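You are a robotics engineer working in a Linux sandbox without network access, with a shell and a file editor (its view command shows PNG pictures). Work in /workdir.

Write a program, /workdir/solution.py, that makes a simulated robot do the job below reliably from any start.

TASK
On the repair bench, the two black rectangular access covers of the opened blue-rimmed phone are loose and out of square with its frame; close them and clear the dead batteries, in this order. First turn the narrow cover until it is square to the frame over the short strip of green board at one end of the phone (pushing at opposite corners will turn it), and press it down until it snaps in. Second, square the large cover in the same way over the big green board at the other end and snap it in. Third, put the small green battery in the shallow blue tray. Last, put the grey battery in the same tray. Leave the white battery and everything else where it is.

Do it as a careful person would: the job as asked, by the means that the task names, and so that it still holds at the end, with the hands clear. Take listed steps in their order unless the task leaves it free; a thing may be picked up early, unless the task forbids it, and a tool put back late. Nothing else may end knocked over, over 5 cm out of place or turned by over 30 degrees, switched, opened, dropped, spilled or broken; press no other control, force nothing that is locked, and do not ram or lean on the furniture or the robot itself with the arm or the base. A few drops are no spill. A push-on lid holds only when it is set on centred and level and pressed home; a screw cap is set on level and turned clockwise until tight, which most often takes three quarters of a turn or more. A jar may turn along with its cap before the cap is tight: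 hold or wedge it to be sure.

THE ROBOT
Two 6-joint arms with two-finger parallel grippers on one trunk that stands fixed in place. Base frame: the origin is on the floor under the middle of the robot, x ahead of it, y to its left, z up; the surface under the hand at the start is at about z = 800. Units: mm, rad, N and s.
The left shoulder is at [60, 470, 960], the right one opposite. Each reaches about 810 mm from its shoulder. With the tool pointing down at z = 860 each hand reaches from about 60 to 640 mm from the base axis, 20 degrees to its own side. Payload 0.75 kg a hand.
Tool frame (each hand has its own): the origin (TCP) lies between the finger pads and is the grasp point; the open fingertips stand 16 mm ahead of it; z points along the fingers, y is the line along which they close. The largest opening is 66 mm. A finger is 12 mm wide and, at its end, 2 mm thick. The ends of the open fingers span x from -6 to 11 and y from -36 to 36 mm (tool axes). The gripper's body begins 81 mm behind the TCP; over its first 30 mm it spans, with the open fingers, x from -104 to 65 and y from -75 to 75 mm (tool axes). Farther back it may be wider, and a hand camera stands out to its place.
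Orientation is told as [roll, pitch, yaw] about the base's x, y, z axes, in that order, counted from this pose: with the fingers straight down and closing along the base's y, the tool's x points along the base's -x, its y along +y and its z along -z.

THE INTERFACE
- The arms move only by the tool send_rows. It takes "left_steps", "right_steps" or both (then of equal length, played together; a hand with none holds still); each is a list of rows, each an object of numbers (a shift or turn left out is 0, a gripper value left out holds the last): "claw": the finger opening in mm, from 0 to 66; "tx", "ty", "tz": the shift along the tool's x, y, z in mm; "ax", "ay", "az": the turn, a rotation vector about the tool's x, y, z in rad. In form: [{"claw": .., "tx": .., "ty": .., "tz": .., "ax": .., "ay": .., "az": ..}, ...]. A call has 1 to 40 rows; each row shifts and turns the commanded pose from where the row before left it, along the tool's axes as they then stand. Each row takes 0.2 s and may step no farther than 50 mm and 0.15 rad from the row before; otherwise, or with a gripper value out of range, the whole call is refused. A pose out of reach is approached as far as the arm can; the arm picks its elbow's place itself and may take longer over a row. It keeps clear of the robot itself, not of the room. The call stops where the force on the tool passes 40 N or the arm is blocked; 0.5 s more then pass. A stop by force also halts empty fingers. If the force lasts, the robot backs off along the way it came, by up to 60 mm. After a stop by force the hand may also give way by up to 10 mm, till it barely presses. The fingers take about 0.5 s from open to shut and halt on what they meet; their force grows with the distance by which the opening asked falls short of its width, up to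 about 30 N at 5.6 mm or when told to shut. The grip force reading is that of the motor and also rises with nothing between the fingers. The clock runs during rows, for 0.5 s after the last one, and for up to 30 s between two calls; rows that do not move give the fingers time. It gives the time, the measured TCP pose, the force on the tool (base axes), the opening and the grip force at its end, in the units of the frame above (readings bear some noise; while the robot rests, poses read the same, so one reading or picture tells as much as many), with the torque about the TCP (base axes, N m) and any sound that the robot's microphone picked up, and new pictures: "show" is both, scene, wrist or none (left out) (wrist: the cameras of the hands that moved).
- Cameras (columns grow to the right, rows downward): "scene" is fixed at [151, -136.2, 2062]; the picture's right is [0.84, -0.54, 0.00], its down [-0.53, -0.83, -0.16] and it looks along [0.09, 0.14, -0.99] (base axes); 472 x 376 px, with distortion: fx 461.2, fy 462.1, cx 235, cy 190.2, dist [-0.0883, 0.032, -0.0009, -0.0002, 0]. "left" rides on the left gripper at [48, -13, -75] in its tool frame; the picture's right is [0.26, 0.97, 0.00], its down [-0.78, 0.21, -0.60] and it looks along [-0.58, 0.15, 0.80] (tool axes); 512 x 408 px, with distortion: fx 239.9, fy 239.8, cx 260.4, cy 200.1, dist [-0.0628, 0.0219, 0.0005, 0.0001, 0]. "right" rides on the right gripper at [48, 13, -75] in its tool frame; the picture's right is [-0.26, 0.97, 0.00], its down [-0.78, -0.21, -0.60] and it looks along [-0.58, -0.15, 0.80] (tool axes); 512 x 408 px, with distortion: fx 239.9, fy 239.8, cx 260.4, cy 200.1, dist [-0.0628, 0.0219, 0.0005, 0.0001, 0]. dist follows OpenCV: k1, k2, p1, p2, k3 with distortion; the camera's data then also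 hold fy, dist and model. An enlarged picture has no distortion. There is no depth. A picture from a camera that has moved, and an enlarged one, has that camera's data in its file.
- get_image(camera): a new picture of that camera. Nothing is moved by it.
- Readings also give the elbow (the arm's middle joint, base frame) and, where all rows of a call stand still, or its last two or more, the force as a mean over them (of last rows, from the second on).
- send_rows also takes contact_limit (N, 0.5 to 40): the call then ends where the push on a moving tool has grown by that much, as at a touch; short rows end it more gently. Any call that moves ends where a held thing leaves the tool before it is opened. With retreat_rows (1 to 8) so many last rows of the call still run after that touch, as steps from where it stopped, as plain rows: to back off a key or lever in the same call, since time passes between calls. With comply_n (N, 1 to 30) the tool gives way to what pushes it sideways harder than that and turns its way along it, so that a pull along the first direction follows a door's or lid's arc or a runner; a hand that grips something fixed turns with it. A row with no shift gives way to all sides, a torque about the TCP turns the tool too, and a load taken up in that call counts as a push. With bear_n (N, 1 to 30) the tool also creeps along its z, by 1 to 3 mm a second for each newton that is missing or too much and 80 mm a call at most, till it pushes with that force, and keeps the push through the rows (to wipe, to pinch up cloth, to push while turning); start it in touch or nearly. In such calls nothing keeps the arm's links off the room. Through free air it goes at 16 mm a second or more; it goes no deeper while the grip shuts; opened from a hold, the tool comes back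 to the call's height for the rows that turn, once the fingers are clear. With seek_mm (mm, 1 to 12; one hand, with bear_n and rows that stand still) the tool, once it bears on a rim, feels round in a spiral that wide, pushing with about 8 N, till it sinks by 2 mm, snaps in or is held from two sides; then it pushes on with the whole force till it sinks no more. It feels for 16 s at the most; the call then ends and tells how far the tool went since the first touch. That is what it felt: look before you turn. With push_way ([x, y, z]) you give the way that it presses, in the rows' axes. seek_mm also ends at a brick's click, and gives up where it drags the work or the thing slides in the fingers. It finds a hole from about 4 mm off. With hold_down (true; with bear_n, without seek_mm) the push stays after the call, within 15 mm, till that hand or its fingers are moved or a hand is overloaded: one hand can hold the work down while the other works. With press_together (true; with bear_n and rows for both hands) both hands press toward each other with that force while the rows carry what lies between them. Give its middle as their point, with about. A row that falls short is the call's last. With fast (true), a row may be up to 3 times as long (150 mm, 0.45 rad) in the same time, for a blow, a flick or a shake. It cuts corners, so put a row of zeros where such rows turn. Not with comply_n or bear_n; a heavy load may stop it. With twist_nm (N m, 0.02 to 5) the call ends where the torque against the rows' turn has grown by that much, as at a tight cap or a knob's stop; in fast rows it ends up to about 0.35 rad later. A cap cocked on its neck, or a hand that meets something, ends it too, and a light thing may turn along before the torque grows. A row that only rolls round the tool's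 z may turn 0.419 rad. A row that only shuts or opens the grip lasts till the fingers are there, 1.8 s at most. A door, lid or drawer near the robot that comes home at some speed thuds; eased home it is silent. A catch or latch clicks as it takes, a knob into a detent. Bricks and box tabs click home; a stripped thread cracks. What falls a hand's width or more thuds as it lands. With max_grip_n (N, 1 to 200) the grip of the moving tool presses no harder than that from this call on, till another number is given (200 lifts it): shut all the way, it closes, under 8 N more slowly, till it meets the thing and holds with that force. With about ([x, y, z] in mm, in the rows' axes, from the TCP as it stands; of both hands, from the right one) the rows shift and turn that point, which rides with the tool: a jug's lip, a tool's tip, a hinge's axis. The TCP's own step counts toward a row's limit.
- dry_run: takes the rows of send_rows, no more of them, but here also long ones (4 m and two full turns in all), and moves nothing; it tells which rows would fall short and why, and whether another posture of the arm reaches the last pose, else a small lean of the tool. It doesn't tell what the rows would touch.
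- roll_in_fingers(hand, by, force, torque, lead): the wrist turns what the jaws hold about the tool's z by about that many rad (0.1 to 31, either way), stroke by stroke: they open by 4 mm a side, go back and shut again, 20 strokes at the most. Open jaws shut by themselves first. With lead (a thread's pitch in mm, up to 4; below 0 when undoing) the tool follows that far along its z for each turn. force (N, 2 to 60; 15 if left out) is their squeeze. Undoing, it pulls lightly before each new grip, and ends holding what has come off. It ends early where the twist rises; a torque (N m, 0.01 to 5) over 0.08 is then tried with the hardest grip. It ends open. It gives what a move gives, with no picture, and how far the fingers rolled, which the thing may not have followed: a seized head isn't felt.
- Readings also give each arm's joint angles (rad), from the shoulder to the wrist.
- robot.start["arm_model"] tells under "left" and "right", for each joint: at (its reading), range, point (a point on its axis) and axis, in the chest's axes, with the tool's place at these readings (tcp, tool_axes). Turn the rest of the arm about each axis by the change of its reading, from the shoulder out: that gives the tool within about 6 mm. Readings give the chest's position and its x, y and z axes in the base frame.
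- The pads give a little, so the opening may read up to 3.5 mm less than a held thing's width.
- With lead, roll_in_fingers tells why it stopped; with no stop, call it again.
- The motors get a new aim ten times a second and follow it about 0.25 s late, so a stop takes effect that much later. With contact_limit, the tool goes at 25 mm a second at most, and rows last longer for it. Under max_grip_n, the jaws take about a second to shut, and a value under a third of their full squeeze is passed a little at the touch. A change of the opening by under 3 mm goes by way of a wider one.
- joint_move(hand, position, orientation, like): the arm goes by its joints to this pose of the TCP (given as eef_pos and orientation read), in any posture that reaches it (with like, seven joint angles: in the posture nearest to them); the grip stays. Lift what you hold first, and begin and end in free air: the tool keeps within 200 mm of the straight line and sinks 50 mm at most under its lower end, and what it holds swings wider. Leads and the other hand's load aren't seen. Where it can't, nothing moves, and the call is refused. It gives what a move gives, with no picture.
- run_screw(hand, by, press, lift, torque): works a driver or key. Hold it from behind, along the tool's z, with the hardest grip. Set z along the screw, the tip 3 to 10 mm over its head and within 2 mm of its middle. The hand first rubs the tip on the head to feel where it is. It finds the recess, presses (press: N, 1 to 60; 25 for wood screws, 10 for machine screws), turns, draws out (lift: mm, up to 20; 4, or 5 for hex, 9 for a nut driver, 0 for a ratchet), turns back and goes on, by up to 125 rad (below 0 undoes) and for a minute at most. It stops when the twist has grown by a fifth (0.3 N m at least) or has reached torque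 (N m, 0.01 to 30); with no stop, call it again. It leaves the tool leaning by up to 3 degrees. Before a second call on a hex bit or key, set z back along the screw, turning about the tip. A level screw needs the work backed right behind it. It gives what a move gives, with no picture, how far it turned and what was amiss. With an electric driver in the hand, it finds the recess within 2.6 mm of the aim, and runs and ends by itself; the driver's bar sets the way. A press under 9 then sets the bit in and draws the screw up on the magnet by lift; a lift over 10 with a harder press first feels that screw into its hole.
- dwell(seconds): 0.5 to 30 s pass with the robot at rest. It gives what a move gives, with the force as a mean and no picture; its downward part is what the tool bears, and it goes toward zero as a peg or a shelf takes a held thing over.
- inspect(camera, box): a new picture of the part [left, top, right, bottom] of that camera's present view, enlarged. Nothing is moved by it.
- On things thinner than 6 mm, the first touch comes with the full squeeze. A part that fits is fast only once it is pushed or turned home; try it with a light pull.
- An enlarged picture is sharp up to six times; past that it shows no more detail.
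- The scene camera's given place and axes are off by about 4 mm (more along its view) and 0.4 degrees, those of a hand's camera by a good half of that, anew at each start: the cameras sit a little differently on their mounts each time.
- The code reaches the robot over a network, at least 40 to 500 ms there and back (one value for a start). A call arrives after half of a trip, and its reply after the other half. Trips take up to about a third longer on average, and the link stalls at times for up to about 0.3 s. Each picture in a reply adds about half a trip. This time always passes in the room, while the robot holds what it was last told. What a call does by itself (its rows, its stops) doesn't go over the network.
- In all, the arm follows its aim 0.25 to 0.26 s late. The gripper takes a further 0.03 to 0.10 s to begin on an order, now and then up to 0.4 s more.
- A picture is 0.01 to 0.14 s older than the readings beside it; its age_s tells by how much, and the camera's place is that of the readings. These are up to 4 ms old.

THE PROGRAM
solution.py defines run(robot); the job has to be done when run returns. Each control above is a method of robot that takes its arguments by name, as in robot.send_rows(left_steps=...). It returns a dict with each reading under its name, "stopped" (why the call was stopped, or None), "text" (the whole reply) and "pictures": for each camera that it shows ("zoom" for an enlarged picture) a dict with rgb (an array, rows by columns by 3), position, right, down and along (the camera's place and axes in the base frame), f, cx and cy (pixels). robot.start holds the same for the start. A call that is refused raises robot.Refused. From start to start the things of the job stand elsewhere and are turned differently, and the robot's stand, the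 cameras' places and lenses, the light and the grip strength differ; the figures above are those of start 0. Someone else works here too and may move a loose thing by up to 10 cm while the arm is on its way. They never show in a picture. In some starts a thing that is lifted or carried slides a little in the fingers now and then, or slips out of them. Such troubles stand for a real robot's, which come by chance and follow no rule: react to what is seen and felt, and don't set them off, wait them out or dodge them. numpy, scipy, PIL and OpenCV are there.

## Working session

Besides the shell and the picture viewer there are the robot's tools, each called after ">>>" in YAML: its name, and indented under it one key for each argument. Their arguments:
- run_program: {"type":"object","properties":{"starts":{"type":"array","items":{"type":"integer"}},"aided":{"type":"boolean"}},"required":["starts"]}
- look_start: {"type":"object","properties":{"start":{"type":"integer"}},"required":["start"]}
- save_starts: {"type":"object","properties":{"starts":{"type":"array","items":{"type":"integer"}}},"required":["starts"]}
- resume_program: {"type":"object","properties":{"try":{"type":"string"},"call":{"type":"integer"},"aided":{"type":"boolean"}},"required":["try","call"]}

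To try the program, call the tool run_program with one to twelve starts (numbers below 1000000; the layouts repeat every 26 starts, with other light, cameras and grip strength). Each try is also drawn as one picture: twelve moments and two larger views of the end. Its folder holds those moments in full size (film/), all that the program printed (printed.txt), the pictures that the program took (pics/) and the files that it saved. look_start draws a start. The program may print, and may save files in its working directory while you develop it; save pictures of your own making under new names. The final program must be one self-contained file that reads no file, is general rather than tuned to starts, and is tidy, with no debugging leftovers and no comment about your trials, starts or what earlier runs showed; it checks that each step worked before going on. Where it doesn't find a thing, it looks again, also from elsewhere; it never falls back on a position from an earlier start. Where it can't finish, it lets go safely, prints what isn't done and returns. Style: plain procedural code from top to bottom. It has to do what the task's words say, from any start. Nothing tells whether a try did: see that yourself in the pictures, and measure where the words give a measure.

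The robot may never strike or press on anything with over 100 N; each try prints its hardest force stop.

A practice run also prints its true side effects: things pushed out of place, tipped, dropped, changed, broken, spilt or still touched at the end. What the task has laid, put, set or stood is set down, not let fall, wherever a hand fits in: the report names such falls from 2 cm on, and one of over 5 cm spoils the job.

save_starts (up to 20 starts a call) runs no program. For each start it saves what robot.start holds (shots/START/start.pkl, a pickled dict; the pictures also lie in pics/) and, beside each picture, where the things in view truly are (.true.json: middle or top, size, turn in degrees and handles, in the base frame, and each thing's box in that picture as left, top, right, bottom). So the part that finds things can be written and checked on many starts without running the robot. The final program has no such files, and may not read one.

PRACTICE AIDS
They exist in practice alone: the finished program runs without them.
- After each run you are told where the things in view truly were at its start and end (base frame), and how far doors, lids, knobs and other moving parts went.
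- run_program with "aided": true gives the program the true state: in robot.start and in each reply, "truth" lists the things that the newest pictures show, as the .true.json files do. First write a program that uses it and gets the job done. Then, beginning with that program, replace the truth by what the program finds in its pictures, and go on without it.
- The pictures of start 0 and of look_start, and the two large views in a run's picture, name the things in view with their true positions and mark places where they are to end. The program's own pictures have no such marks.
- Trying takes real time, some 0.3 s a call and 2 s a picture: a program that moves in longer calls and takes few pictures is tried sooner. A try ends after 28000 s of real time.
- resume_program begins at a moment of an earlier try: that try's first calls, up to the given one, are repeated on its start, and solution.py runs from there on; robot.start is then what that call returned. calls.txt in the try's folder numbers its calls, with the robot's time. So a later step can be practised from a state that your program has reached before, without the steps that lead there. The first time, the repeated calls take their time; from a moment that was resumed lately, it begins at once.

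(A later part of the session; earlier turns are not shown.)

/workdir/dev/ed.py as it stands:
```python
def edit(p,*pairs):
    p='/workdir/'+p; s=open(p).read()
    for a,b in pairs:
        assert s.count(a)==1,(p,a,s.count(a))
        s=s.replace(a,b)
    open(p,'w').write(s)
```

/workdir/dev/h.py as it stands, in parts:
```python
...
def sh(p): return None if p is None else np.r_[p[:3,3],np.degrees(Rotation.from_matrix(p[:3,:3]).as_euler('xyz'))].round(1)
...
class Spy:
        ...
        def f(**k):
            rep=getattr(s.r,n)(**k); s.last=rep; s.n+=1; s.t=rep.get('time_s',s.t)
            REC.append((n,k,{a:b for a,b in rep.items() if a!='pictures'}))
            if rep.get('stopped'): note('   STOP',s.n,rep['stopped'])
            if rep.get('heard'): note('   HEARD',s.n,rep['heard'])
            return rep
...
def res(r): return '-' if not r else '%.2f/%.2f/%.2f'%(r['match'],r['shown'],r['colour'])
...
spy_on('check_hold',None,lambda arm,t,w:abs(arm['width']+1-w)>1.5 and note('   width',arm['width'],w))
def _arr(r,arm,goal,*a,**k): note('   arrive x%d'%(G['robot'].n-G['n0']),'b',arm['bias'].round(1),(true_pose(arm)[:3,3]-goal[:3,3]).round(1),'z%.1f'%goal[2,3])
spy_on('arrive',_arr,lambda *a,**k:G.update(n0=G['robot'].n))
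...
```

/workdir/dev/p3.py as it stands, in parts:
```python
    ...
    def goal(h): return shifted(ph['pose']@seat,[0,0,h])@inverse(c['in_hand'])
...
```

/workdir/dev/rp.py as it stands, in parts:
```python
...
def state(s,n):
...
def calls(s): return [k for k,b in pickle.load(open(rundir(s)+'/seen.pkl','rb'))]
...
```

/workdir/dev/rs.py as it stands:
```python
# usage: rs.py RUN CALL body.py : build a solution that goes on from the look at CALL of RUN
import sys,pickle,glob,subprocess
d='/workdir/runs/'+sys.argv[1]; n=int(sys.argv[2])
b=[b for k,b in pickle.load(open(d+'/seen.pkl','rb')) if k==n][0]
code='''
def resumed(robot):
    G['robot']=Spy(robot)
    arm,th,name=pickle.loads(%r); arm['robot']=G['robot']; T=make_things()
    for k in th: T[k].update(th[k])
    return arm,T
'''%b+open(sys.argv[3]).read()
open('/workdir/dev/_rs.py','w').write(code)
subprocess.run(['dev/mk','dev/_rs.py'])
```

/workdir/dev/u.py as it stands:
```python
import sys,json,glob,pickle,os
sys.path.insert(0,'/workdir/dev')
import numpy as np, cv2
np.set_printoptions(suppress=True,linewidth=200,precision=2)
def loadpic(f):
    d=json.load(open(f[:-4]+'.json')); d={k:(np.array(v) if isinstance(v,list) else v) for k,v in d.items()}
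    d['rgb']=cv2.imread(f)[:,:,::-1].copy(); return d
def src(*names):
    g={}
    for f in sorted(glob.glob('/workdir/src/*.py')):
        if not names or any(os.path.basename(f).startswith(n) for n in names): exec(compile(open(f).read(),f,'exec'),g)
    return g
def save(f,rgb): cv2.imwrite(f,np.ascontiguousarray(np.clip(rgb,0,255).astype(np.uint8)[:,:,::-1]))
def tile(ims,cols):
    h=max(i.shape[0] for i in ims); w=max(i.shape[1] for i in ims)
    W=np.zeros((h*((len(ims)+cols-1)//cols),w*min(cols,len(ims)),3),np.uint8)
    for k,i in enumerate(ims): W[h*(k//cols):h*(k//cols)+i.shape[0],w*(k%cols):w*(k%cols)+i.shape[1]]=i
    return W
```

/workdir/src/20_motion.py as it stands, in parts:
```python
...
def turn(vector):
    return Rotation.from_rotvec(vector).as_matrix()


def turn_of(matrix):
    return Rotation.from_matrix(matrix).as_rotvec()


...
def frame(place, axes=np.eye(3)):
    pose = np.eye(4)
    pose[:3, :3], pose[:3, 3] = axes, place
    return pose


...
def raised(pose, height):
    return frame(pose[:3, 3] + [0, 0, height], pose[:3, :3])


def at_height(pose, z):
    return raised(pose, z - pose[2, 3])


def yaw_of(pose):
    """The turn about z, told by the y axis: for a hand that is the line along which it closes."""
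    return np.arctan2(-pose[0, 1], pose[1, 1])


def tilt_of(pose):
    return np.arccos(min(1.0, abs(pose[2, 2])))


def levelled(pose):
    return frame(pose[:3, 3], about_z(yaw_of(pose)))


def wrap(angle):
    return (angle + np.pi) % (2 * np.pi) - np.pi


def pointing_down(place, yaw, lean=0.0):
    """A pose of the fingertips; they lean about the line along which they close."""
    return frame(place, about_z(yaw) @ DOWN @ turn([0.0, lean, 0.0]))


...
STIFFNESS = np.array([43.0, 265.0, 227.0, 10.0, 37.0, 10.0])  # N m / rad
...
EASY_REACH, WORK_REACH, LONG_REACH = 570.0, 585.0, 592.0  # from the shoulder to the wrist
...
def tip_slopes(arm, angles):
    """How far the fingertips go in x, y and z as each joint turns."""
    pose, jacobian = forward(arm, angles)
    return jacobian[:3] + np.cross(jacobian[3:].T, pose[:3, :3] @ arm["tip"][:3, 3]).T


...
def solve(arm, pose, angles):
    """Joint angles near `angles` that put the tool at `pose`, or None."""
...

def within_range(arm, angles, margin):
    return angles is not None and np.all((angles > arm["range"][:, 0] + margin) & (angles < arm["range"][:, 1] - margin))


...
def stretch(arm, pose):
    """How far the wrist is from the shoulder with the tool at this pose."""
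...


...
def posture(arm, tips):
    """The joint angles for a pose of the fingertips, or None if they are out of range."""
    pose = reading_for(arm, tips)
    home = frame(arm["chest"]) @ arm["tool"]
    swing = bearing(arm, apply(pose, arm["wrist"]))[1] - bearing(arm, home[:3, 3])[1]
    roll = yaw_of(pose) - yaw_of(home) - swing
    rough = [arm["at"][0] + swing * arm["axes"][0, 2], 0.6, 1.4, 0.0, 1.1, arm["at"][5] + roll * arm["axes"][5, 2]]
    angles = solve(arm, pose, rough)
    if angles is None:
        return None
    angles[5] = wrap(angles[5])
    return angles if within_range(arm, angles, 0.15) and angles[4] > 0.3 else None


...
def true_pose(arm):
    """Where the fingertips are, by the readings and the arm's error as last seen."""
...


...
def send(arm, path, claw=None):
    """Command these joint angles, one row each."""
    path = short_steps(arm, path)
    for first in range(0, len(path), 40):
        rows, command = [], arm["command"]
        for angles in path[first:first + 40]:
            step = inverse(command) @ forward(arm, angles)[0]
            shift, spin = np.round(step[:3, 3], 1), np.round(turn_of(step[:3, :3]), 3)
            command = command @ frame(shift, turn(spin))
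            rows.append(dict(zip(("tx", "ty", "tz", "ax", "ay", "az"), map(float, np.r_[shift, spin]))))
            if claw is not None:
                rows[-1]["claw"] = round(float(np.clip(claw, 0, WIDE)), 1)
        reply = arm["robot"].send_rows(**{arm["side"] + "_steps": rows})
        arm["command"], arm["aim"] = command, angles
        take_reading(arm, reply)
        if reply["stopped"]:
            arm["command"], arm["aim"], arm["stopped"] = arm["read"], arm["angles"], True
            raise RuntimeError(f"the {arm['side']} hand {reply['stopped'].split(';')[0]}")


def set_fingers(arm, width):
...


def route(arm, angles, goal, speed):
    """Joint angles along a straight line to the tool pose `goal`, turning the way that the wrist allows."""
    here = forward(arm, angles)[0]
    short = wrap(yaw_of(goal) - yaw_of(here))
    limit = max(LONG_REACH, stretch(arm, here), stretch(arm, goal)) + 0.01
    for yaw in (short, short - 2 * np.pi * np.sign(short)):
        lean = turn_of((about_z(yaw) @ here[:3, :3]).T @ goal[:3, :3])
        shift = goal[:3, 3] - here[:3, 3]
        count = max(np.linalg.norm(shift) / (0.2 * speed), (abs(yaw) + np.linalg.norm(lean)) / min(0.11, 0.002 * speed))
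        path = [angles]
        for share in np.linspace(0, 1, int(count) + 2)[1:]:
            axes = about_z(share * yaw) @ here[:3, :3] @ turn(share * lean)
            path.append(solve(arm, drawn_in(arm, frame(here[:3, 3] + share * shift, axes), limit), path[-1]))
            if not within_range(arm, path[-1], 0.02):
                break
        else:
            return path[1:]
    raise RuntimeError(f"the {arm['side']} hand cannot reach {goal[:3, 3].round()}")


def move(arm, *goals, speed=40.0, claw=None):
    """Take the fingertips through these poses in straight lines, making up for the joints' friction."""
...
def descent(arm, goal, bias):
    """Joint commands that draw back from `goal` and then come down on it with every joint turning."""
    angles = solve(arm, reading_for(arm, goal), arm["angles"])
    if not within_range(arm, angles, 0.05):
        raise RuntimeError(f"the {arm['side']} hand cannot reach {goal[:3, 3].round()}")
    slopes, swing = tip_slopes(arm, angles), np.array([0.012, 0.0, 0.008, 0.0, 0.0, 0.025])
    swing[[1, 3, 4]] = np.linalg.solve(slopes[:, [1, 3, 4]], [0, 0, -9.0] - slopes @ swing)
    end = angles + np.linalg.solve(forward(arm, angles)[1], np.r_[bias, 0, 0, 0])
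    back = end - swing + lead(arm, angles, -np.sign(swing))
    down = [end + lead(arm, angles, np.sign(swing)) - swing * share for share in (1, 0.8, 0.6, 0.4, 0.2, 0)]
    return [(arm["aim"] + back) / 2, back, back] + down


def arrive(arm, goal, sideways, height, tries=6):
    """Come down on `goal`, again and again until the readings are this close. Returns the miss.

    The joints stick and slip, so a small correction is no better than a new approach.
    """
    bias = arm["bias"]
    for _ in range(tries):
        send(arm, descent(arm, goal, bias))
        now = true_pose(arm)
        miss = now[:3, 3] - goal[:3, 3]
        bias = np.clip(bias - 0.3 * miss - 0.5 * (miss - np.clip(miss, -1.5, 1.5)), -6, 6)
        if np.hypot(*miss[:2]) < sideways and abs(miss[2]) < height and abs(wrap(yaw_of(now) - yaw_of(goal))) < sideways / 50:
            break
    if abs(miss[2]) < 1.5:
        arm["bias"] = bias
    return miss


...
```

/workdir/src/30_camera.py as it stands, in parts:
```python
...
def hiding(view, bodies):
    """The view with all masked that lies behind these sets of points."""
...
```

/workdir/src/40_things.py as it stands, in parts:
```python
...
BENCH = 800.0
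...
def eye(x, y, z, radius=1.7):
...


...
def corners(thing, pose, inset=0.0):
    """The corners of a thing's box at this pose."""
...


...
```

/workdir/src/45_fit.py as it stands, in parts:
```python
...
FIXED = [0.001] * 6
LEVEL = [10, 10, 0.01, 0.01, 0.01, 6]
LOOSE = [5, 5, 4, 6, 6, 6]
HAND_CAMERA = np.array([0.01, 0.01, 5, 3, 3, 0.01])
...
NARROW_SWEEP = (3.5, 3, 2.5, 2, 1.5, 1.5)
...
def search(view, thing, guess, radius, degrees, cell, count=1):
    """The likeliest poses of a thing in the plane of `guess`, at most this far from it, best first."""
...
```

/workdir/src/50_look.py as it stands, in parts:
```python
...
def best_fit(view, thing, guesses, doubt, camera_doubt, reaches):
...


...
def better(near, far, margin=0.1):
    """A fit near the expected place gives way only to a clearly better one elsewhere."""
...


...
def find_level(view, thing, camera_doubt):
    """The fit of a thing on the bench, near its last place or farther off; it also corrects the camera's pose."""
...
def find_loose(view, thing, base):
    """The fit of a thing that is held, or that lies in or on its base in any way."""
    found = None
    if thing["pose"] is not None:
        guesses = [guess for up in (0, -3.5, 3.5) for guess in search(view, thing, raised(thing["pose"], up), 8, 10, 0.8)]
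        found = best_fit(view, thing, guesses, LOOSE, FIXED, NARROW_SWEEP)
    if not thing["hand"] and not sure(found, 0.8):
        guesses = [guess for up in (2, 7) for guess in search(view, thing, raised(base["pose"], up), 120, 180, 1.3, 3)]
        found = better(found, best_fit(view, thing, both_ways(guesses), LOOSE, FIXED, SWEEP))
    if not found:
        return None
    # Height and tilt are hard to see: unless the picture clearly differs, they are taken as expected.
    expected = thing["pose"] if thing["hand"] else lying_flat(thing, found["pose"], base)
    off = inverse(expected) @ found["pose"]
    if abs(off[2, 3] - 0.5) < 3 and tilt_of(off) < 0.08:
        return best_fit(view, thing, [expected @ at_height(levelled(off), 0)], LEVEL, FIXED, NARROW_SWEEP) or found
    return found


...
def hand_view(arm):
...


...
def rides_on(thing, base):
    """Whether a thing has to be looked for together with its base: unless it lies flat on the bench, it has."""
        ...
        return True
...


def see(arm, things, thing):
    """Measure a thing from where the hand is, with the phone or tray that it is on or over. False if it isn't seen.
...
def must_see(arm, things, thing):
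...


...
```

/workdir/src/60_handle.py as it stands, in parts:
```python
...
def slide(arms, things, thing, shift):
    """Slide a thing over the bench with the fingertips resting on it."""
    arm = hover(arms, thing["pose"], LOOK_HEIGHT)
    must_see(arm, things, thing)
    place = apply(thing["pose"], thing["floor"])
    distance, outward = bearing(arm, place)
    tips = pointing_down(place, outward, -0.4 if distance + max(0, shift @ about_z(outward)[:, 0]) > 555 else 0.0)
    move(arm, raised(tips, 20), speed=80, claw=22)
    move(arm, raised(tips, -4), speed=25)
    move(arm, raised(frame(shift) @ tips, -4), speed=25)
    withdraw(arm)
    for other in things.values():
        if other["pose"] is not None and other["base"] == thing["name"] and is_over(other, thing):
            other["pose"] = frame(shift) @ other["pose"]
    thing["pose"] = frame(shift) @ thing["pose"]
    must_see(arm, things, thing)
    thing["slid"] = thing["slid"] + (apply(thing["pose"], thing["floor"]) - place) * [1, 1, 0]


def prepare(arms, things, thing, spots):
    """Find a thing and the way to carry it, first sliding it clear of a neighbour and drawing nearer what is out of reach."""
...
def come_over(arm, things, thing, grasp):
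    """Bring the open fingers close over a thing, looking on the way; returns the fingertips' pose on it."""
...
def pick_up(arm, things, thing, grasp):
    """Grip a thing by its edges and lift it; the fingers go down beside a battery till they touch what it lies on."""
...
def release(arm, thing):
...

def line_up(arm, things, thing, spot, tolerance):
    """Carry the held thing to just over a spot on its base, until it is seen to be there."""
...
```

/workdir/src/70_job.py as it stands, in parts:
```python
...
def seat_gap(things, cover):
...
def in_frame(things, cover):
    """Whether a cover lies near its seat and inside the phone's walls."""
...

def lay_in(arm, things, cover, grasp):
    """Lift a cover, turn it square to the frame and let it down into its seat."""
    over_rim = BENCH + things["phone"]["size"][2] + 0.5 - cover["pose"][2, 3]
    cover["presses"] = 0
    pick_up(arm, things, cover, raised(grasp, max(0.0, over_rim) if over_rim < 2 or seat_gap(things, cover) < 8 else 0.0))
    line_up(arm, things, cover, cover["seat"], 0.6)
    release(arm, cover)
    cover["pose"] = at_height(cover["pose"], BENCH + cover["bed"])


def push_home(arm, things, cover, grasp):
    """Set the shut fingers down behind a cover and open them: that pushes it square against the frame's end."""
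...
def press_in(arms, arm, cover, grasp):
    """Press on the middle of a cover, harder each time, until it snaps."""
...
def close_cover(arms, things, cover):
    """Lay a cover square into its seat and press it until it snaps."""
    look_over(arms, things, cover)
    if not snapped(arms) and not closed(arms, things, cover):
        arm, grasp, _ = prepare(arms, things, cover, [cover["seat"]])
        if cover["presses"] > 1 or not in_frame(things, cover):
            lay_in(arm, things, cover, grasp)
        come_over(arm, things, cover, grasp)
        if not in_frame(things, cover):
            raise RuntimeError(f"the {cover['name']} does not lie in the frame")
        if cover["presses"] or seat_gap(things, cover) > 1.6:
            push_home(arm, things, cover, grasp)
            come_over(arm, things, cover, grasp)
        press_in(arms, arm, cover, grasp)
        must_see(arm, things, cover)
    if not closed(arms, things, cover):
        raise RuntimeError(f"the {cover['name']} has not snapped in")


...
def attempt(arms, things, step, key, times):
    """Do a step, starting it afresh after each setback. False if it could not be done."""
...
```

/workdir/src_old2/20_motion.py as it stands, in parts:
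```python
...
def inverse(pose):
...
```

```bash
cd /workdir && cp -r src src_old6 && python3 - <<'E'
import sys; sys.path.insert(0,'dev'); from ed import edit
edit('src/20_motion.py',
('''def within_range(arm, angles, margin):
    return angles is not None and np.all((angles > arm["range"][:, 0] + margin) & (angles < arm["range"][:, 1] - margin))
''','''def leeway(arm, angles):
    """How far the joint that is nearest to its end can still turn."""
    return -np.inf if angles is None else np.min([angles - arm["range"][:, 0], arm["range"][:, 1] - angles])
'''),
('return angles if within_range(arm, angles, 0.15) and angles[4] > 0.3 else None','return angles if leeway(arm, angles) > 0.15 and angles[4] > 0.3 else None'),
('''        if reply["stopped"]:
            arm["command"], arm["aim"], arm["stopped"] = arm["read"], arm["angles"], True
            raise RuntimeError(f"the {arm['side']} hand {reply['stopped'].split(';')[0]}")
''','''        trouble = reply["stopped"] or "out of reach" in reply["text"] and "fell short of its goal"
        if trouble:
            arm["command"], arm["aim"], arm["stopped"] = arm["read"], arm["angles"], True
            raise RuntimeError(f"the {arm['side']} hand {trouble.split(';')[0]}")
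'''),
('''    limit = max(LONG_REACH, stretch(arm, here), stretch(arm, goal)) + 0.01
''','''    limit = max(LONG_REACH, stretch(arm, here), stretch(arm, goal)) + 0.01
    margin = min(0.02, leeway(arm, angles) - 0.02)
'''),
('if not within_range(arm, path[-1], 0.02):','if leeway(arm, path[-1]) < margin:'),
('if not within_range(arm, angles, 0.05):','if leeway(arm, angles) < 0.05:'),
('''        bias = np.clip(bias - 0.3 * miss - 0.5 * (miss - np.clip(miss, -1.5, 1.5)), -6, 6)
        if np.hypot(*miss[:2]) < sideways and abs(miss[2]) < height and abs(wrap(yaw_of(now) - yaw_of(goal))) < sideways / 50:
            break
''','''        twist = turn_of(now[:3, :3] @ goal[:3, :3].T)
        bias = np.clip(bias - 0.3 * miss - 0.5 * (miss - np.clip(miss, -1.5, 1.5)), -6, 6)
        if abs(miss[2]) < 2:  # the robot's command creeps round from call to call: keep track of it
            arm["command"] = frame(arm["command"][:3, 3], turn(0.3 * twist) @ arm["command"][:3, :3])
            arm["aim"] = solve(arm, arm["command"], arm["aim"])
        if np.hypot(*miss[:2]) < sideways and abs(miss[2]) < height and abs(twist[2]) < sideways / 50:
            break
'''))
edit('dev/h.py',("(true_pose(arm)[:3,3]-goal[:3,3]).round(1),'z%.1f'%goal[2,3])","(true_pose(arm)[:3,3]-goal[:3,3]).round(1),'z%.1f'%goal[2,3],np.degrees(turn_of(true_pose(arm)[:3,:3]@goal[:3,:3].T)).round(1))"))
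E
grep -n within_range src/*.py dev/h.py dev/smoke.py; cat dev/smoke.py | head -30; dev/mk dev/none.py && python3 dev/smoke.py
```

```text
# offline check of the harness on stored looks
import sys; sys.path.insert(0,'/workdir/dev')
import rp, os, runpy
os.chdir('/tmp'); g=runpy.run_path('/workdir/solution.py')
class R: n=0
g['G']['robot']=R()
for n in (5,18,182):
    arm,T,t=rp.state('228',n); print(g['see'](arm,T,t))
True
True
True
```

```bash
cd /workdir && cat > dev/b1.py <<'E'
def free(arm,T,cover):
    v=hand_view(arm); f=find_level(hiding(v,[corners(cover,cover['pose'],1.5)]),T['phone'],HAND_CAMERA*0.3); v['pose']=f['camera']
    g=[x for up in (0,-3.5,3.5) for x in search(v,cover,raised(cover['pose'],up),8,10,0.8)]
    r=best_fit(v,cover,g,LOOSE,FIXED,NARROW_SWEEP); print('free',sh(inverse(f['pose']@cover['seat'])@r['pose']),res(r),'phone',sh(f['pose']),'snaps',arm['snaps'])
def rub(arm,goal,force,ang):
    path=descent(arm,goal,arm['bias'])
    push=-force*tip_slopes(arm,path[-1])[2]/1000/STIFFNESS
    roll=np.eye(6)[5]*ang
    send(arm,path+[path[-1]+push*s for s in (0.25,0.5,0.75,1,1)]+[path[-1]+push+roll*s for s in (0.5,1,1,0.5,0,-0.5,-1,-1,-0.5,0,0.5,0.5,0,0)]+[path[-1]+push*0.5,path[-1],(path[-1]+path[1])/2,path[1]])
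def run(robot):
    arm,T=resumed(robot); cover=T['large']; arm['snaps']=0
    must_see(arm,T,cover); free(arm,T,cover)
    grasp=inverse(levelled(cover['pose']))@true_pose(arm); grasp=pointing_down([0,0,0.5],0.0)
    for k in range(2):
        set_fingers(arm,44)
        rub(arm,raised(levelled(cover['pose'])@grasp,cover['size'][2]),7,0.07)
        come_over(arm,T,cover,grasp); free(arm,T,cover)
        if arm['snaps']: break
    press_in([arm],arm,cover,grasp); come_over(arm,T,cover,grasp); free(arm,T,cover)
E
python3 dev/rs.py 039_start413 118 dev/b1.py; sed -n 116,120p runs/039_start413/calls.txt | cut -c1-150
```

```text
116 263.9 s get_image
117 266.4 s send_rows
118 266.7 s get_image
119 269.3 s send_rows
120 271.9 s send_rows
```

>>> resume_program:
  try: "039_start413"
  call: 118

```text
start 413: the program ran to its end; ended at 330 s after 31 calls; force stops 0; side effects: none; picture: runs/040_start413/film.png
truly, at the start (base frame, mm): blue opened phone middle [474.0, -135.0, 804.0], turned -77.0 degrees; old green battery middle [381.0, -8.0, 802.0], turned 20.0 degrees; shallow blue tray middle [519.0, 39.0, 806.0], turned 4.0 degrees; worn grey battery middle [492.0, 205.0, 802.0], turned 91.0 degrees; speaker cover middle [426.0, -146.0, 806.0], turned -112.0 degrees; board cover middle [530.0, -139.0, 809.0], turned -12.0 degrees; new white battery middle [650.0, -270.0, 806.0], turned -90.0 degrees; long tweezers middle [689.0, -153.0, 807.0], turned -88.0 degrees; brass precision screwdriver middle [685.0, -129.0, 809.0], turned -94.0 degrees; full glue tube middle [698.0, -205.0, 812.0], turned -90.0 degrees
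truly, at the end (base frame, mm): blue opened phone middle [467.0, -139.0, 804.0], turned -77.0 degrees; old green battery middle [381.0, -8.0, 802.0], turned 20.0 degrees; shallow blue tray middle [519.0, 39.0, 806.0], turned 4.0 degrees; worn grey battery middle [492.0, 205.0, 802.0], turned 91.0 degrees; board cover middle [510.0, -130.0, 807.0], turned -75.0 degrees; speaker cover middle [402.0, -155.0, 805.0], turned -77.0 degrees; long tweezers middle [689.0, -153.0, 807.0], turned -88.0 degrees; brass precision screwdriver middle [685.0, -129.0, 809.0], turned -94.0 degrees; new white battery middle [650.0, -270.0, 806.0], turned -90.0 degrees; full glue tube middle [698.0, -205.0, 812.0], turned -90.0 degrees; work board middle [715.0, -100.0, 802.0], turned -90.0 degrees; blue back cover middle [695.0, 50.0, 805.0], turned -93.0 degrees; orange opening pick middle [799.0, -157.0, 804.0], turned -70.0 degrees; replacement display middle [690.0, -365.0, 801.0], turned -90.0 degrees; rubber band middle [810.0, -105.0, 805.0]; screw dish middle [795.0, -260.0, 810.0], turned -90.0 degrees
truly, parts that move: tool drawer slides from 0 (shut) to 340 (open) mm: 0 at the start, 0 to 0 on the way, 0 at the end
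free [ 2.1 -1.6  2.   0.7 -3.5  1.2] 0.99/1.00/0.00 phone [ 470.7 -141.6  800.     0.     0.   -81.7] snaps 0
free [ 2.3 -2.1  1.5  0.7 -4.3  1.7] 1.00/1.00/0.00 phone [ 470.8 -141.5  800.     0.     0.   -81.8] snaps 0
free [ 1.9 -2.5  1.5  0.5 -4.2  2.6] 1.00/1.00/0.00 phone [ 470.8 -142.   800.     0.    -0.   -81.8] snaps 0
free [ 0.7 -3.3  1.4  0.6 -4.3  2.1] 1.00/1.00/0.00 phone [ 469.4 -141.9  800.     0.    -0.   -81.7] snaps 0
```

```bash
cd /workdir && ls runs/040_start413 runs/040_start413/pics && cat runs/040_start413/log.txt | cut -c1-170 && python3 - <<'E'
import cv2,glob,numpy as np
f=sorted(glob.glob('runs/040_start413/pics/*right.png'))
ims=[cv2.resize(cv2.imread(x)[20:330,60:460],None,fx=1.6,fy=1.6,interpolation=cv2.INTER_CUBIC) for x in (f[1],f[-1])]
cv2.imwrite('dev/m.png',np.hstack(ims))
E
```

```text
runs/040_start413:
calls.txt
film
film.png
log.txt
pics
printed.txt
solution.py

runs/040_start413/pics:
148_right.json
148_right.png
149_right.json
149_right.png
151_right.json
151_right.png
158_right.json
158_right.png
160_right.json
160_right.png
161_right.json
161_right.png
168_right.json
168_right.png
170_right.json
170_right.png
171_right.json
171_right.png
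180_right.json
180_right.png
182_right.json
182_right.png
183_right.json
183_right.png
  1 r  z818.7 phone 1.00/0.54/0.05 large 1.00/1.00/0.00 rel [ 2.1 -1.6  2.   0.7 -3.4  1.2] base [ 470.8 -141.7  -81.8] err [-3.  -2.1 -4.1] 
  8 r  z853.4 phone 1.00/0.63/0.06 phone 1.00/0.58/0.07 large 0.71/1.00/0.00 rel [ 2.4 -2.5  0.  -0.  -0.   1. ] base [ 471.  -142.1  -81.5] err [-2.1 -2.1 -4. ] 
   move off 9 [1.4 3.7 9. ] z818
  10 r  z827.1 phone 1.00/0.54/0.06 large 0.64/1.00/0.00 rel [ 2.5 -2.5  0.   0.  -0.   0.6] base [ 470.8 -141.4  -81.8] err [-2.9 -2.2 -4.1] 
  17 r  z849.8 phone 1.00/0.65/0.06 phone 1.00/0.57/0.08 large 0.72/1.00/0.00 rel [ 2.  -2.8  0.   0.  -0.   1.7] base [ 471.2 -141.7  -81.5] err [-3.1 -2.2 -4.1] 
  19 r  z818.8 phone 1.00/0.54/0.06 large 0.64/1.00/0.00 rel [ 2.3 -2.9  0.  -0.  -0.   1.5] base [ 470.8 -141.9  -81.8] err [-3.1 -2.3 -4.1] 
   press 6 21
   press 12 22
   press 20 23
  28 r  z850.5 phone 1.00/0.63/0.06 phone 1.00/0.64/0.06 large 0.74/1.00/0.00 rel [ 0.8 -3.6  0.  -0.  -0.   1.3] base [ 469.5 -141.7  -81.5] err [-3.1 -2.3 -4.1] 
  30 r  z818.6 phone 0.92/0.60/0.06 large 0.65/1.00/0.00 rel [ 1.  -3.7 -0.  -0.  -0.   1. ] base [ 469.3 -141.8  -81.7] err [-3.3 -2.3 -4.1] 
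```

View /workdir/dev/m.png

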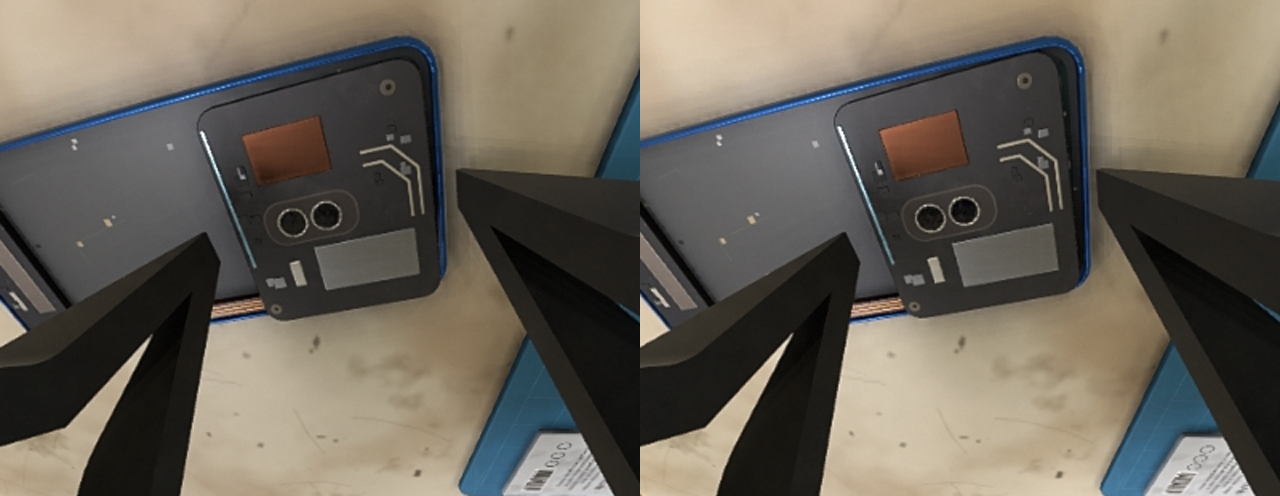

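```bash
cd /workdir && python3 - <<'E'
import sys; sys.path.insert(0,'dev'); from ed import edit
edit('src/45_fit.py',
('''        return best_fit(view, thing, [expected @ at_height(levelled(off), 0)], LEVEL, FIXED, NARROW_SWEEP) or found
''','''        plain = best_fit(view, thing, [expected @ at_height(levelled(off), 0)], LEVEL, FIXED, NARROW_SWEEP)
        return better(plain, found, 0.18)
'''))
E
cat > dev/b1.py <<'E'
def show(arm,T,cover): print(sh(inverse(T['phone']['pose']@cover['seat'])@cover['pose']),'phone',sh(T['phone']['pose']),'snaps',arm['snaps'])
def run(robot):
    arm,T=resumed(robot); cover=T['large']; arm['snaps']=0
    must_see(arm,T,cover); show(arm,T,cover)
    grasp=pointing_down([0,0,0.5],0.0)
    for k in range(3):
        low=cover['pose'][:3,2]*[1,1,0]
        if np.linalg.norm(low)<0.03: break
        low/=np.linalg.norm(low)
        set_fingers(arm,5)
        tips=raised(levelled(cover['pose'])@grasp,cover['size'][2]-3)
        send(arm,descent(arm,tips,arm['bias']))
        move(arm,frame(low*7)@tips,speed=8)
        print('drag',(true_pose(arm)-tips)[:3,3].round(1),low)
        come_over(arm,T,cover,grasp); show(arm,T,cover)
        if arm['snaps']: break
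    push_home(arm,T,cover,grasp);come_over(arm,T,cover,grasp); show(arm,T,cover)
    press_in([arm],arm,cover,grasp); come_over(arm,T,cover,grasp); show(arm,T,cover)
E
python3 dev/rs.py 039_start413 118 dev/b1.py
```

```text
Traceback (most recent call last):
  File "<stdin>", line 2, in <module>
  File "/workdir/dev/ed.py", line 4, in edit
    assert s.count(a)==1,(p,a,s.count(a))
           ^^^^^^^^^^^^^
AssertionError: ('/workdir/src/45_fit.py', '        return best_fit(view, thing, [expected @ at_height(levelled(off), 0)], LEVEL, FIXED, NARROW_SWEEP) or found\n', 0)
```

>>> resume_program:
  try: "039_start413"
  call: 118

```text
start 413: the program ran to its end; ended at 326 s after 36 calls; force stops 0; side effects: none; picture: runs/041_start413/film.png
truly, at the start (base frame, mm): blue opened phone middle [474.0, -135.0, 804.0], turned -77.0 degrees; old green battery middle [381.0, -8.0, 802.0], turned 20.0 degrees; shallow blue tray middle [519.0, 39.0, 806.0], turned 4.0 degrees; worn grey battery middle [492.0, 205.0, 802.0], turned 91.0 degrees; speaker cover middle [426.0, -146.0, 806.0], turned -112.0 degrees; board cover middle [530.0, -139.0, 809.0], turned -12.0 degrees; new white battery middle [650.0, -270.0, 806.0], turned -90.0 degrees; long tweezers middle [689.0, -153.0, 807.0], turned -88.0 degrees; brass precision screwdriver middle [685.0, -129.0, 809.0], turned -94.0 degrees; full glue tube middle [698.0, -205.0, 812.0], turned -90.0 degrees
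truly, at the end (base frame, mm): blue opened phone middle [469.0, -139.0, 804.0], turned -77.0 degrees; old green battery middle [381.0, -8.0, 802.0], turned 20.0 degrees; shallow blue tray middle [519.0, 39.0, 806.0], turned 4.0 degrees; worn grey battery middle [492.0, 205.0, 802.0], turned 91.0 degrees; board cover middle [515.0, -128.0, 805.0], turned -77.0 degrees; speaker cover middle [405.0, -154.0, 805.0], turned -77.0 degrees; long tweezers middle [689.0, -153.0, 807.0], turned -88.0 degrees; brass precision screwdriver middle [685.0, -129.0, 809.0], turned -94.0 degrees; new white battery middle [650.0, -270.0, 806.0], turned -90.0 degrees; full glue tube middle [698.0, -205.0, 812.0], turned -90.0 degrees; work board middle [715.0, -100.0, 802.0], turned -90.0 degrees; blue back cover middle [695.0, 50.0, 805.0], turned -93.0 degrees; orange opening pick middle [799.0, -157.0, 804.0], turned -70.0 degrees; replacement display middle [690.0, -365.0, 801.0], turned -90.0 degrees; rubber band middle [810.0, -105.0, 805.0]; screw dish middle [795.0, -260.0, 810.0], turned -90.0 degrees
[ 2.1 -1.6  2.1  0.8 -3.4  1.2] phone [ 471.  -141.8  800.     0.     0.   -81.8] snaps 0
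drag [-3.6  6.9  2.3] [-0.37  0.93  0.  ]
[ 0.6 -2.4  1.9  0.6 -3.7  1.9] phone [ 471.  -141.6  800.    -0.     0.   -81.7] snaps 0
drag [-1.2  8.6  6.5] [-0.34  0.94  0.  ]
[ 1.1 -2.7  0.   0.  -0.   0.9] phone [ 470.9 -141.5  800.    -0.     0.   -81.7] snaps 0
[ 0.2  0.   0.  -0.  -0.  -0. ] phone [ 472.  -141.6  800.     0.    -0.   -81.8] snaps 0
[-0.5 -0.1 -0.  -0.  -0.   0.2] phone [ 472.  -141.5  800.     0.     0.   -81.7] snaps 1
```

```bash
cd /workdir && cat > dev/f5.py <<'E'
from rp import *
import rp, multiprocessing as mp
src_g=see.__globals__
def job(d):
    out=[]
    old=src_g['best_fit']; L=[]
    def bf(view,thing,guesses,doubt,cd,re):
        r=old(view,thing,guesses,doubt,cd,re); L.append((thing['name'],doubt is LOOSE,r)); return r
    src_g['best_fit']=bf
    for n in calls(d):
        try: arm,T,t=state(d,n)
        except Exception as e: continue
        if t['base'] is None: continue
        L.clear(); ok=see(arm,T,t)
        if not ok or not rides_on(t,T[t['base']]): continue
        M=[x for x in L if x[0]==t['name']]
        fr=[x[2] for x in M if x[1] and x[2]]; fl=[x[2] for x in M if not x[1]]
        if not fr or not fl or not fl[-1]: continue
        f=max(fr,key=merit); b=inverse(T[t['base']]['pose']@t.get('seat',np.eye(4)))
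        out.append((d,n,t['name'],bool(t['hand']),true_pose(arm)[2,3],f['match'],fl[-1]['match'],sh(b@f['pose']),sh(b@fl[-1]['pose'])))
    src_g['best_fit']=old
    return out
if __name__=='__main__':
    ds=[os.path.basename(d) for d in sorted(glob.glob('runs/03[2-9]*')) if os.path.exists(d+'/seen.pkl') and os.path.exists(d+'/rec.pkl')]
    with mp.Pool(os.cpu_count()) as p: R=sum(p.map(job,ds),[])
    pickle.dump(R,open('dev/FL.pkl','wb')); print(len(ds),len(R))
    d=np.array([r[5]-r[6] for r in R]); print(np.histogram(d,[-1,0,0.05,0.1,0.15,0.2,0.25,0.3,1])[0])
    for r in R:
        if r[5]-r[6]>0.13: print(r[0][4:],r[1],r[2][:5],'H' if r[3] else '-','z%.0f %.2f %.2f'%r[4:7],r[7],r[8][[0,1,2,5]])
E
nproc; timeout 560 python3 dev/f5.py 2>&1 | sed 's/  */ /g' | tail -70
```

```text
2
21 605
[ 47 432 47 28 20 13 12 6]
start372 112 green H z826 0.97 0.68 [-2.4 28.8 23.2 -2.1 1. 89.7] [-2.2 29.2 21.5 90.5]
start372 114 green H z825 0.97 0.70 [-0.9 38.7 22.7 -2.1 -0.2 89.3] [-0.8 39. 21.2 89.8]
start372 116 green H z813 0.97 0.64 [-1. 38.4 10.6 -1.9 -0.1 89.7] [-1.3 39. 8.8 89.8]
start382 61 large H z823 0.90 0.62 [ 2.8 -3.8 20.3 -2.3 -2.7 0.1] [ 2.9 -3.9 20.1 0.5]
start382 81 large - z819 0.91 0.72 [-0.4 0.2 0.9 -0.4 -1.7 -0.5] [-0. -0.1 0. -0.5]
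start382 157 green H z823 0.91 0.68 [ -1. -38.1 21.5 1.2 -0.7 -91.8] [ -1.2 -38. 20.4 -91.7]
start386 63 large H z823 0.89 0.72 [-0.2 0.6 20. 2.8 -0.4 0.5] [ 0.2 0.3 19.1 -0.3]
start386 66 large H z811 0.90 0.74 [-1.4 1.1 7.9 2.9 -0.7 1. ] [-1. 0.8 7.1 0.3]
start386 73 large H z808 0.89 0.66 [-0.2 -0. 4.8 2.8 -2.3 0.5] [ 0.3 -0.4 3.7 -0.2]
start386 80 large H z811 0.90 0.71 [ 1.2 -0.1 7.6 3. -0.1 0.5] [ 1.6 -0.3 6.7 -0.2]
start386 82 large H z809 0.90 0.74 [ 0. 0. 5.7 3.1 -0.3 0.6] [ 0.3 -0.2 5.1 -0.1]
start392 104 grey - z858 0.99 0.84 [-2.6 23.1 4.8 1.3 -0.7 -0.3] [-2.7 23.1 3.7 -0.2]
start394 108 large - z863 0.95 0.79 [-0. -2.6 1.7 -2.3 -1.8 0. ] [ 0.6 -2.7 0. 0.1]
start394 110 large - z856 0.93 0.79 [ 0. -2.6 1.6 -2.4 -2.1 0.1] [ 0.7 -2.7 0. 0.1]
start400 130 grey H z817 0.99 0.65 [ -0.3 -29.2 16.2 -0.1 -1.4 -90.1] [ -0.3 -29.1 16.1 -89.9]
start400 135 grey H z810 0.89 0.66 [ -1. -22.3 9. 1.6 0.3 -90.3] [ -1. -22.3 9.5 -90.3]
start401 51 large H z823 0.91 0.65 [ 0.4 -3.6 19.6 -1.7 -2.5 0.1] [ 1. -3.8 18.4 -0.4]
start403 70 large H z825 0.88 0.62 [ 0.1 -3.6 21.7 -0.8 -2. 0.1] [ 0.2 -3.7 21.3 -0.4]
start403 73 large H z810 0.89 0.71 [ 0.4 -1. 5.9 -0.6 -2.3 0.1] [ 0.3 -1.1 5.8 -0.2]
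start403 80 large H z810 0.90 0.74 [ 0.4 0.7 6. -0.6 -2.5 -0. ] [ 0.3 0.7 6. -0.2]
start403 82 large H z811 0.90 0.71 [ 0.8 0.1 6.8 -0.8 -2.4 -0. ] [ 0.7 0. 6.6 -0.4]
start403 89 large H z809 0.88 0.66 [ 0.1 0.7 5.6 -0.5 -2.7 -0. ] [ 0.1 0.6 5.3 -0.4]
start403 92 large H z810 0.92 0.78 [ 0.1 0. 6. -0.5 -2.3 0.2] [-0. -0. 6. 0.]
start403 130 green - z859 0.99 0.71 [ -1. -37.8 6. -1.3 1.1 89.3] [ -1.1 -38.2 3.7 89.3]
start404 87 large - z861 0.99 0.82 [-0.6 -0.3 2.6 -1.2 -1.8 -0.2] [ 0.3 -0.9 0. -0.6]
start404 91 large - z851 0.98 0.79 [-0.4 -0.3 2.2 -0.7 -2. -0.1] [ 0.3 -0.7 0. -0.5]
start404 93 large - z820 0.99 0.67 [-0.5 -0.6 2. -0.6 -1.8 -0.1] [ 0.5 -1. 0. -0.6]
start405 58 large H z820 0.91 0.75 [ 5.7 -1.3 14.9 0.3 -1.9 -0.2] [ 6.6 -1.6 14.1 -0.9]
start405 130 grey - z861 0.97 0.83 [ 0.1 24.3 4.5 2.1 -0.3 -179.8] [ 0.1 24.4 3.7 -179.9]
start406 102 large - z852 1.00 0.76 [ 0.5 -0.4 1.8 -0.1 -2.6 1.6] [ 0.8 -0.6 -0. 1. ]
start406 111 large - z851 0.98 0.72 [ 0.5 -0.2 2.2 -0.4 -2.7 1.3] [ 0.9 -0.5 0. 0.8]
start406 120 large - z859 0.96 0.75 [ 0.5 -0.4 1.1 0.2 -3.4 1.7] [ 0.6 -0.6 -0. 1. ]
start406 124 large - z849 0.98 0.76 [ 0.4 -0.3 1.5 -0. -2.6 1.5] [ 0.8 -0.6 -0. 0.8]
start406 134 large - z852 1.00 0.79 [ 0.6 -0.2 1.6 0.1 -3. 1.3] [ 0.9 -0.5 0. 0.7]
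start406 143 large - z860 0.94 0.78 [ 0.4 -0.2 1.3 -0.2 -3. 1.7] [ 0.6 -0.4 -0. 1.2]
start406 147 large - z854 0.98 0.83 [ 0.5 -0.3 1.2 -0.1 -2.8 1.5] [ 0.7 -0.6 -0. 0.8]
start406 203 grey H z820 0.99 0.70 [ 2.9 -24.9 19.9 -0.5 0.3 -90. ] [ 2.6 -25. 19. -90. ]
start408 81 green H z811 0.96 0.64 [ 0.4 -38.6 10.6 0.1 -2.6 -89.9] [ 0.5 -38.5 9.8 -89.7]
start409 60 large - z849 0.98 0.78 [-0.5 -0.3 1.6 -1.3 -1.8 0. ] [ 0.7 -0.6 0. 0.1]
start409 62 large - z817 0.93 0.63 [-0.7 -0.2 1.7 -1.3 -1.6 -0.2] [ 1.2 -0.5 0. -1.3]
start409 71 large - z824 0.99 0.80 [-0. -0.3 1.6 -0.6 -2.1 -0.1] [-0. -0.6 -0. -0.5]
start409 111 grey H z823 0.84 0.70 [ 0.2 -22.5 22.6 2. -0.1 90.4] [ 0.3 -22.4 21.8 90.1]
start409 114 grey H z811 0.93 0.77 [ 0.5 -21.6 10.7 0.5 -0.2 89.7] [ 0.5 -21.6 10. 89.6]
start410 114 grey H z822 0.81 0.64 [-0.1 23.3 21.4 1.5 0.2 90.5] [-0.1 23.2 20.8 90.4]
start411 137 green - z860 0.98 0.68 [ -1. 37.4 6.4 0.9 4.2 -90.7] [ -1.1 37.6 3.7 -90.3]
start413 116 large - z850 1.00 0.74 [ 0.4 -0.4 2. 0.5 -3.3 1.7] [ 0.9 -0.8 0. 1.1]
start413 127 large - z852 1.00 0.78 [ 0.5 -0.3 1.8 0.8 -3.5 1.6] [ 0.8 -0.6 0. 1. ]
start413 136 large - z861 0.99 0.76 [ 0.5 -0.4 1.7 0.3 -3.5 2. ] [ 0.7 -0.5 0. 1.7]
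start413 140 large - z850 0.99 0.78 [ 0.5 -0.4 1.8 0.2 -3.4 1.9] [ 0.7 -0.6 0. 1.4]
start413 142 large - z818 1.00 0.69 [ 0.5 -0.4 1.9 0. -3.7 1.8] [ 0.8 -0.8 0. 1. ]
start413 150 large - z851 0.99 0.75 [ 0.6 -0.3 1.8 0.2 -3.7 1.6] [ 0.7 -0.6 0. 1. ]
start413 152 large - z818 1.00 0.74 [ 0.6 0. 0.8 -0.8 -3.9 1.6] [ 0.5 -0.2 0. 0.9]
start413 163 large - z854 0.99 0.85 [ 0.5 -0.3 1.1 0.4 -3.4 1.9] [ 0.5 -0.4 0. 1.5]
start413 165 large - z822 1.00 0.75 [ 0.5 -0.2 1.3 0.1 -3.5 1.7] [ 0.6 -0.5 0. 1. ]
start413 235 large - z818 1.00 0.80 [ 1.3 -9.6 1.3 0.8 -3.3 2.4] [ 1.3 -9.9 -0. 2. ]
start413 299 large - z862 0.99 0.82 [ 0.2 -2. 3.2 0.3 -1. 3.9] [ 0.5 -2.4 0. 3.8]
start413 301 large - z837 1.00 0.75 [ 0.2 -1.9 3.3 0.8 -0.9 3.9] [ 0.6 -2.4 0. 3.8]
start414 27 narro - z851 1.00 0.84 [-2.1 3.6 3.2 1.4 0.6 -9.1] [-2.2 3.8 0. -9.5]
```

```bash
cd /workdir && python3 - <<'E'
import sys; sys.path.insert(0,'dev'); from ed import edit
edit('src/50_look.py',
('''        return best_fit(view, thing, [expected @ at_height(levelled(off), 0)], LEVEL, FIXED, NARROW_SWEEP) or found
''','''        return better(best_fit(view, thing, [expected @ at_height(levelled(off), 0)], LEVEL, FIXED, NARROW_SWEEP), found, 0.18)
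'''))
edit('src/60_handle.py',
('''    move(arm, raised(tips, 20), speed=80, claw=22)
    move(arm, raised(tips, -4), speed=25)
    move(arm, raised(frame(shift) @ tips, -4), speed=25)
''','''    move(arm, raised(tips, 20), speed=80, claw=min(22, thing["size"][1] / 4))
    move(arm, raised(tips, -5.5), speed=25)
    move(arm, raised(frame(shift) @ tips, -5.5), speed=25)
'''))
edit('src/70_job.py',
('''def lay_in(arm, things, cover, grasp):
    """Lift a cover, turn it square to the frame and let it down into its seat."""
    over_rim = BENCH + things["phone"]["size"][2] + 0.5 - cover["pose"][2, 3]
    cover["presses"] = 0
    pick_up(arm, things, cover, raised(grasp, max(0.0, over_rim) if over_rim < 2 or seat_gap(things, cover) < 8 else 0.0))
    line_up(arm, things, cover, cover["seat"], 0.6)
    release(arm, cover)
    cover["pose"] = at_height(cover["pose"], BENCH + cover["bed"])
''','''def under_rim(things, cover):
    """How far a cover's underside is below the lowest height at which a finger clears the phone's rim."""
    return BENCH + things["phone"]["size"][2] + 0.5 - cover["pose"][2, 3]


def lay_in(arms, things, cover):
    """Lift a cover, turn it square to the frame and let it down into its seat.

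    A cover that is sunk in near the frame's end is first slid away from there, to make room for a finger.
    """
    for _ in range(2):
        if under_rim(things, cover) > 1.2 and seat_gap(things, cover) < 7:
            slide(arms, things, cover, -12 * np.sign(cover["seat"][1, 3]) * things["phone"]["pose"][:3, 1])
    arm, grasp, _ = prepare(arms, things, cover, [cover["seat"]])
    depth, cover["presses"] = under_rim(things, cover), 0
    pick_up(arm, things, cover, raised(grasp, max(0.0, depth) if depth < 2 or seat_gap(things, cover) < 7 else 0.0))
    line_up(arm, things, cover, cover["seat"], 0.6)
    release(arm, cover)
    cover["pose"] = at_height(cover["pose"], BENCH + cover["bed"])
    return arm, grasp
'''),
('''        arm, grasp, _ = prepare(arms, things, cover, [cover["seat"]])
        if cover["presses"] > 1 or not in_frame(things, cover):
            lay_in(arm, things, cover, grasp)
        come_over''','''        if cover["presses"] > 1 or not in_frame(things, cover):
            arm, grasp = lay_in(arms, things, cover)
        else:
            arm, grasp, _ = prepare(arms, things, cover, [cover["seat"]])
        come_over'''),
('''        if cover["presses"] or seat_gap(things, cover) > 1.6:
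''','''        if cover["presses"] or seat_gap(things, cover) > 1.6 or tilt_of(cover["pose"]) > 0.025:
'''))
E
cat > dev/b1.py <<'E'
def run(robot):
    arm,T=resumed(robot); cover=T['large']; arm['snaps']=0; cover['presses']=2
    print(attempt([arm],T,close_cover,'large',4))
E
python3 dev/rs.py 039_start413 118 dev/b1.py
```

```text
(no output)
```

>>> resume_program:
  try: "039_start413"
  call: 118

```text
start 413: the program ran to its end; ended at 508 s after 103 calls; force stops 0; side effects: blue phone board cover is still touched; picture: runs/042_start413/film.png
truly, at the start (base frame, mm): blue opened phone middle [474.0, -135.0, 804.0], turned -77.0 degrees; old green battery middle [381.0, -8.0, 802.0], turned 20.0 degrees; shallow blue tray middle [519.0, 39.0, 806.0], turned 4.0 degrees; worn grey battery middle [492.0, 205.0, 802.0], turned 91.0 degrees; speaker cover middle [426.0, -146.0, 806.0], turned -112.0 degrees; board cover middle [530.0, -139.0, 809.0], turned -12.0 degrees; new white battery middle [650.0, -270.0, 806.0], turned -90.0 degrees; long tweezers middle [689.0, -153.0, 807.0], turned -88.0 degrees; brass precision screwdriver middle [685.0, -129.0, 809.0], turned -94.0 degrees; full glue tube middle [698.0, -205.0, 812.0], turned -90.0 degrees
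truly, at the end (base frame, mm): blue opened phone middle [450.0, -140.0, 804.0], turned -78.0 degrees; old green battery middle [381.0, -8.0, 802.0], turned 20.0 degrees; shallow blue tray middle [519.0, 39.0, 806.0], turned 4.0 degrees; worn grey battery middle [492.0, 205.0, 802.0], turned 91.0 degrees; board cover middle [496.0, -130.0, 807.0], turned -76.0 degrees; speaker cover middle [386.0, -154.0, 805.0], turned -77.0 degrees; long tweezers middle [689.0, -153.0, 807.0], turned -88.0 degrees; brass precision screwdriver middle [685.0, -129.0, 809.0], turned -94.0 degrees; new white battery middle [650.0, -270.0, 806.0], turned -90.0 degrees; full glue tube middle [698.0, -205.0, 812.0], turned -90.0 degrees; work board middle [715.0, -100.0, 802.0], turned -90.0 degrees; blue back cover middle [695.0, 50.0, 805.0], turned -93.0 degrees; orange opening pick middle [799.0, -157.0, 804.0], turned -70.0 degrees; replacement display middle [690.0, -365.0, 801.0], turned -90.0 degrees; rubber band middle [810.0, -105.0, 805.0]; screw dish middle [795.0, -260.0, 810.0], turned -90.0 degrees
Setback: the large cover is not in the fingers.
Setback: the large cover has not snapped in.
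Setback: the large cover has not snapped in.
Setback: the large cover is not in the fingers.
False
```

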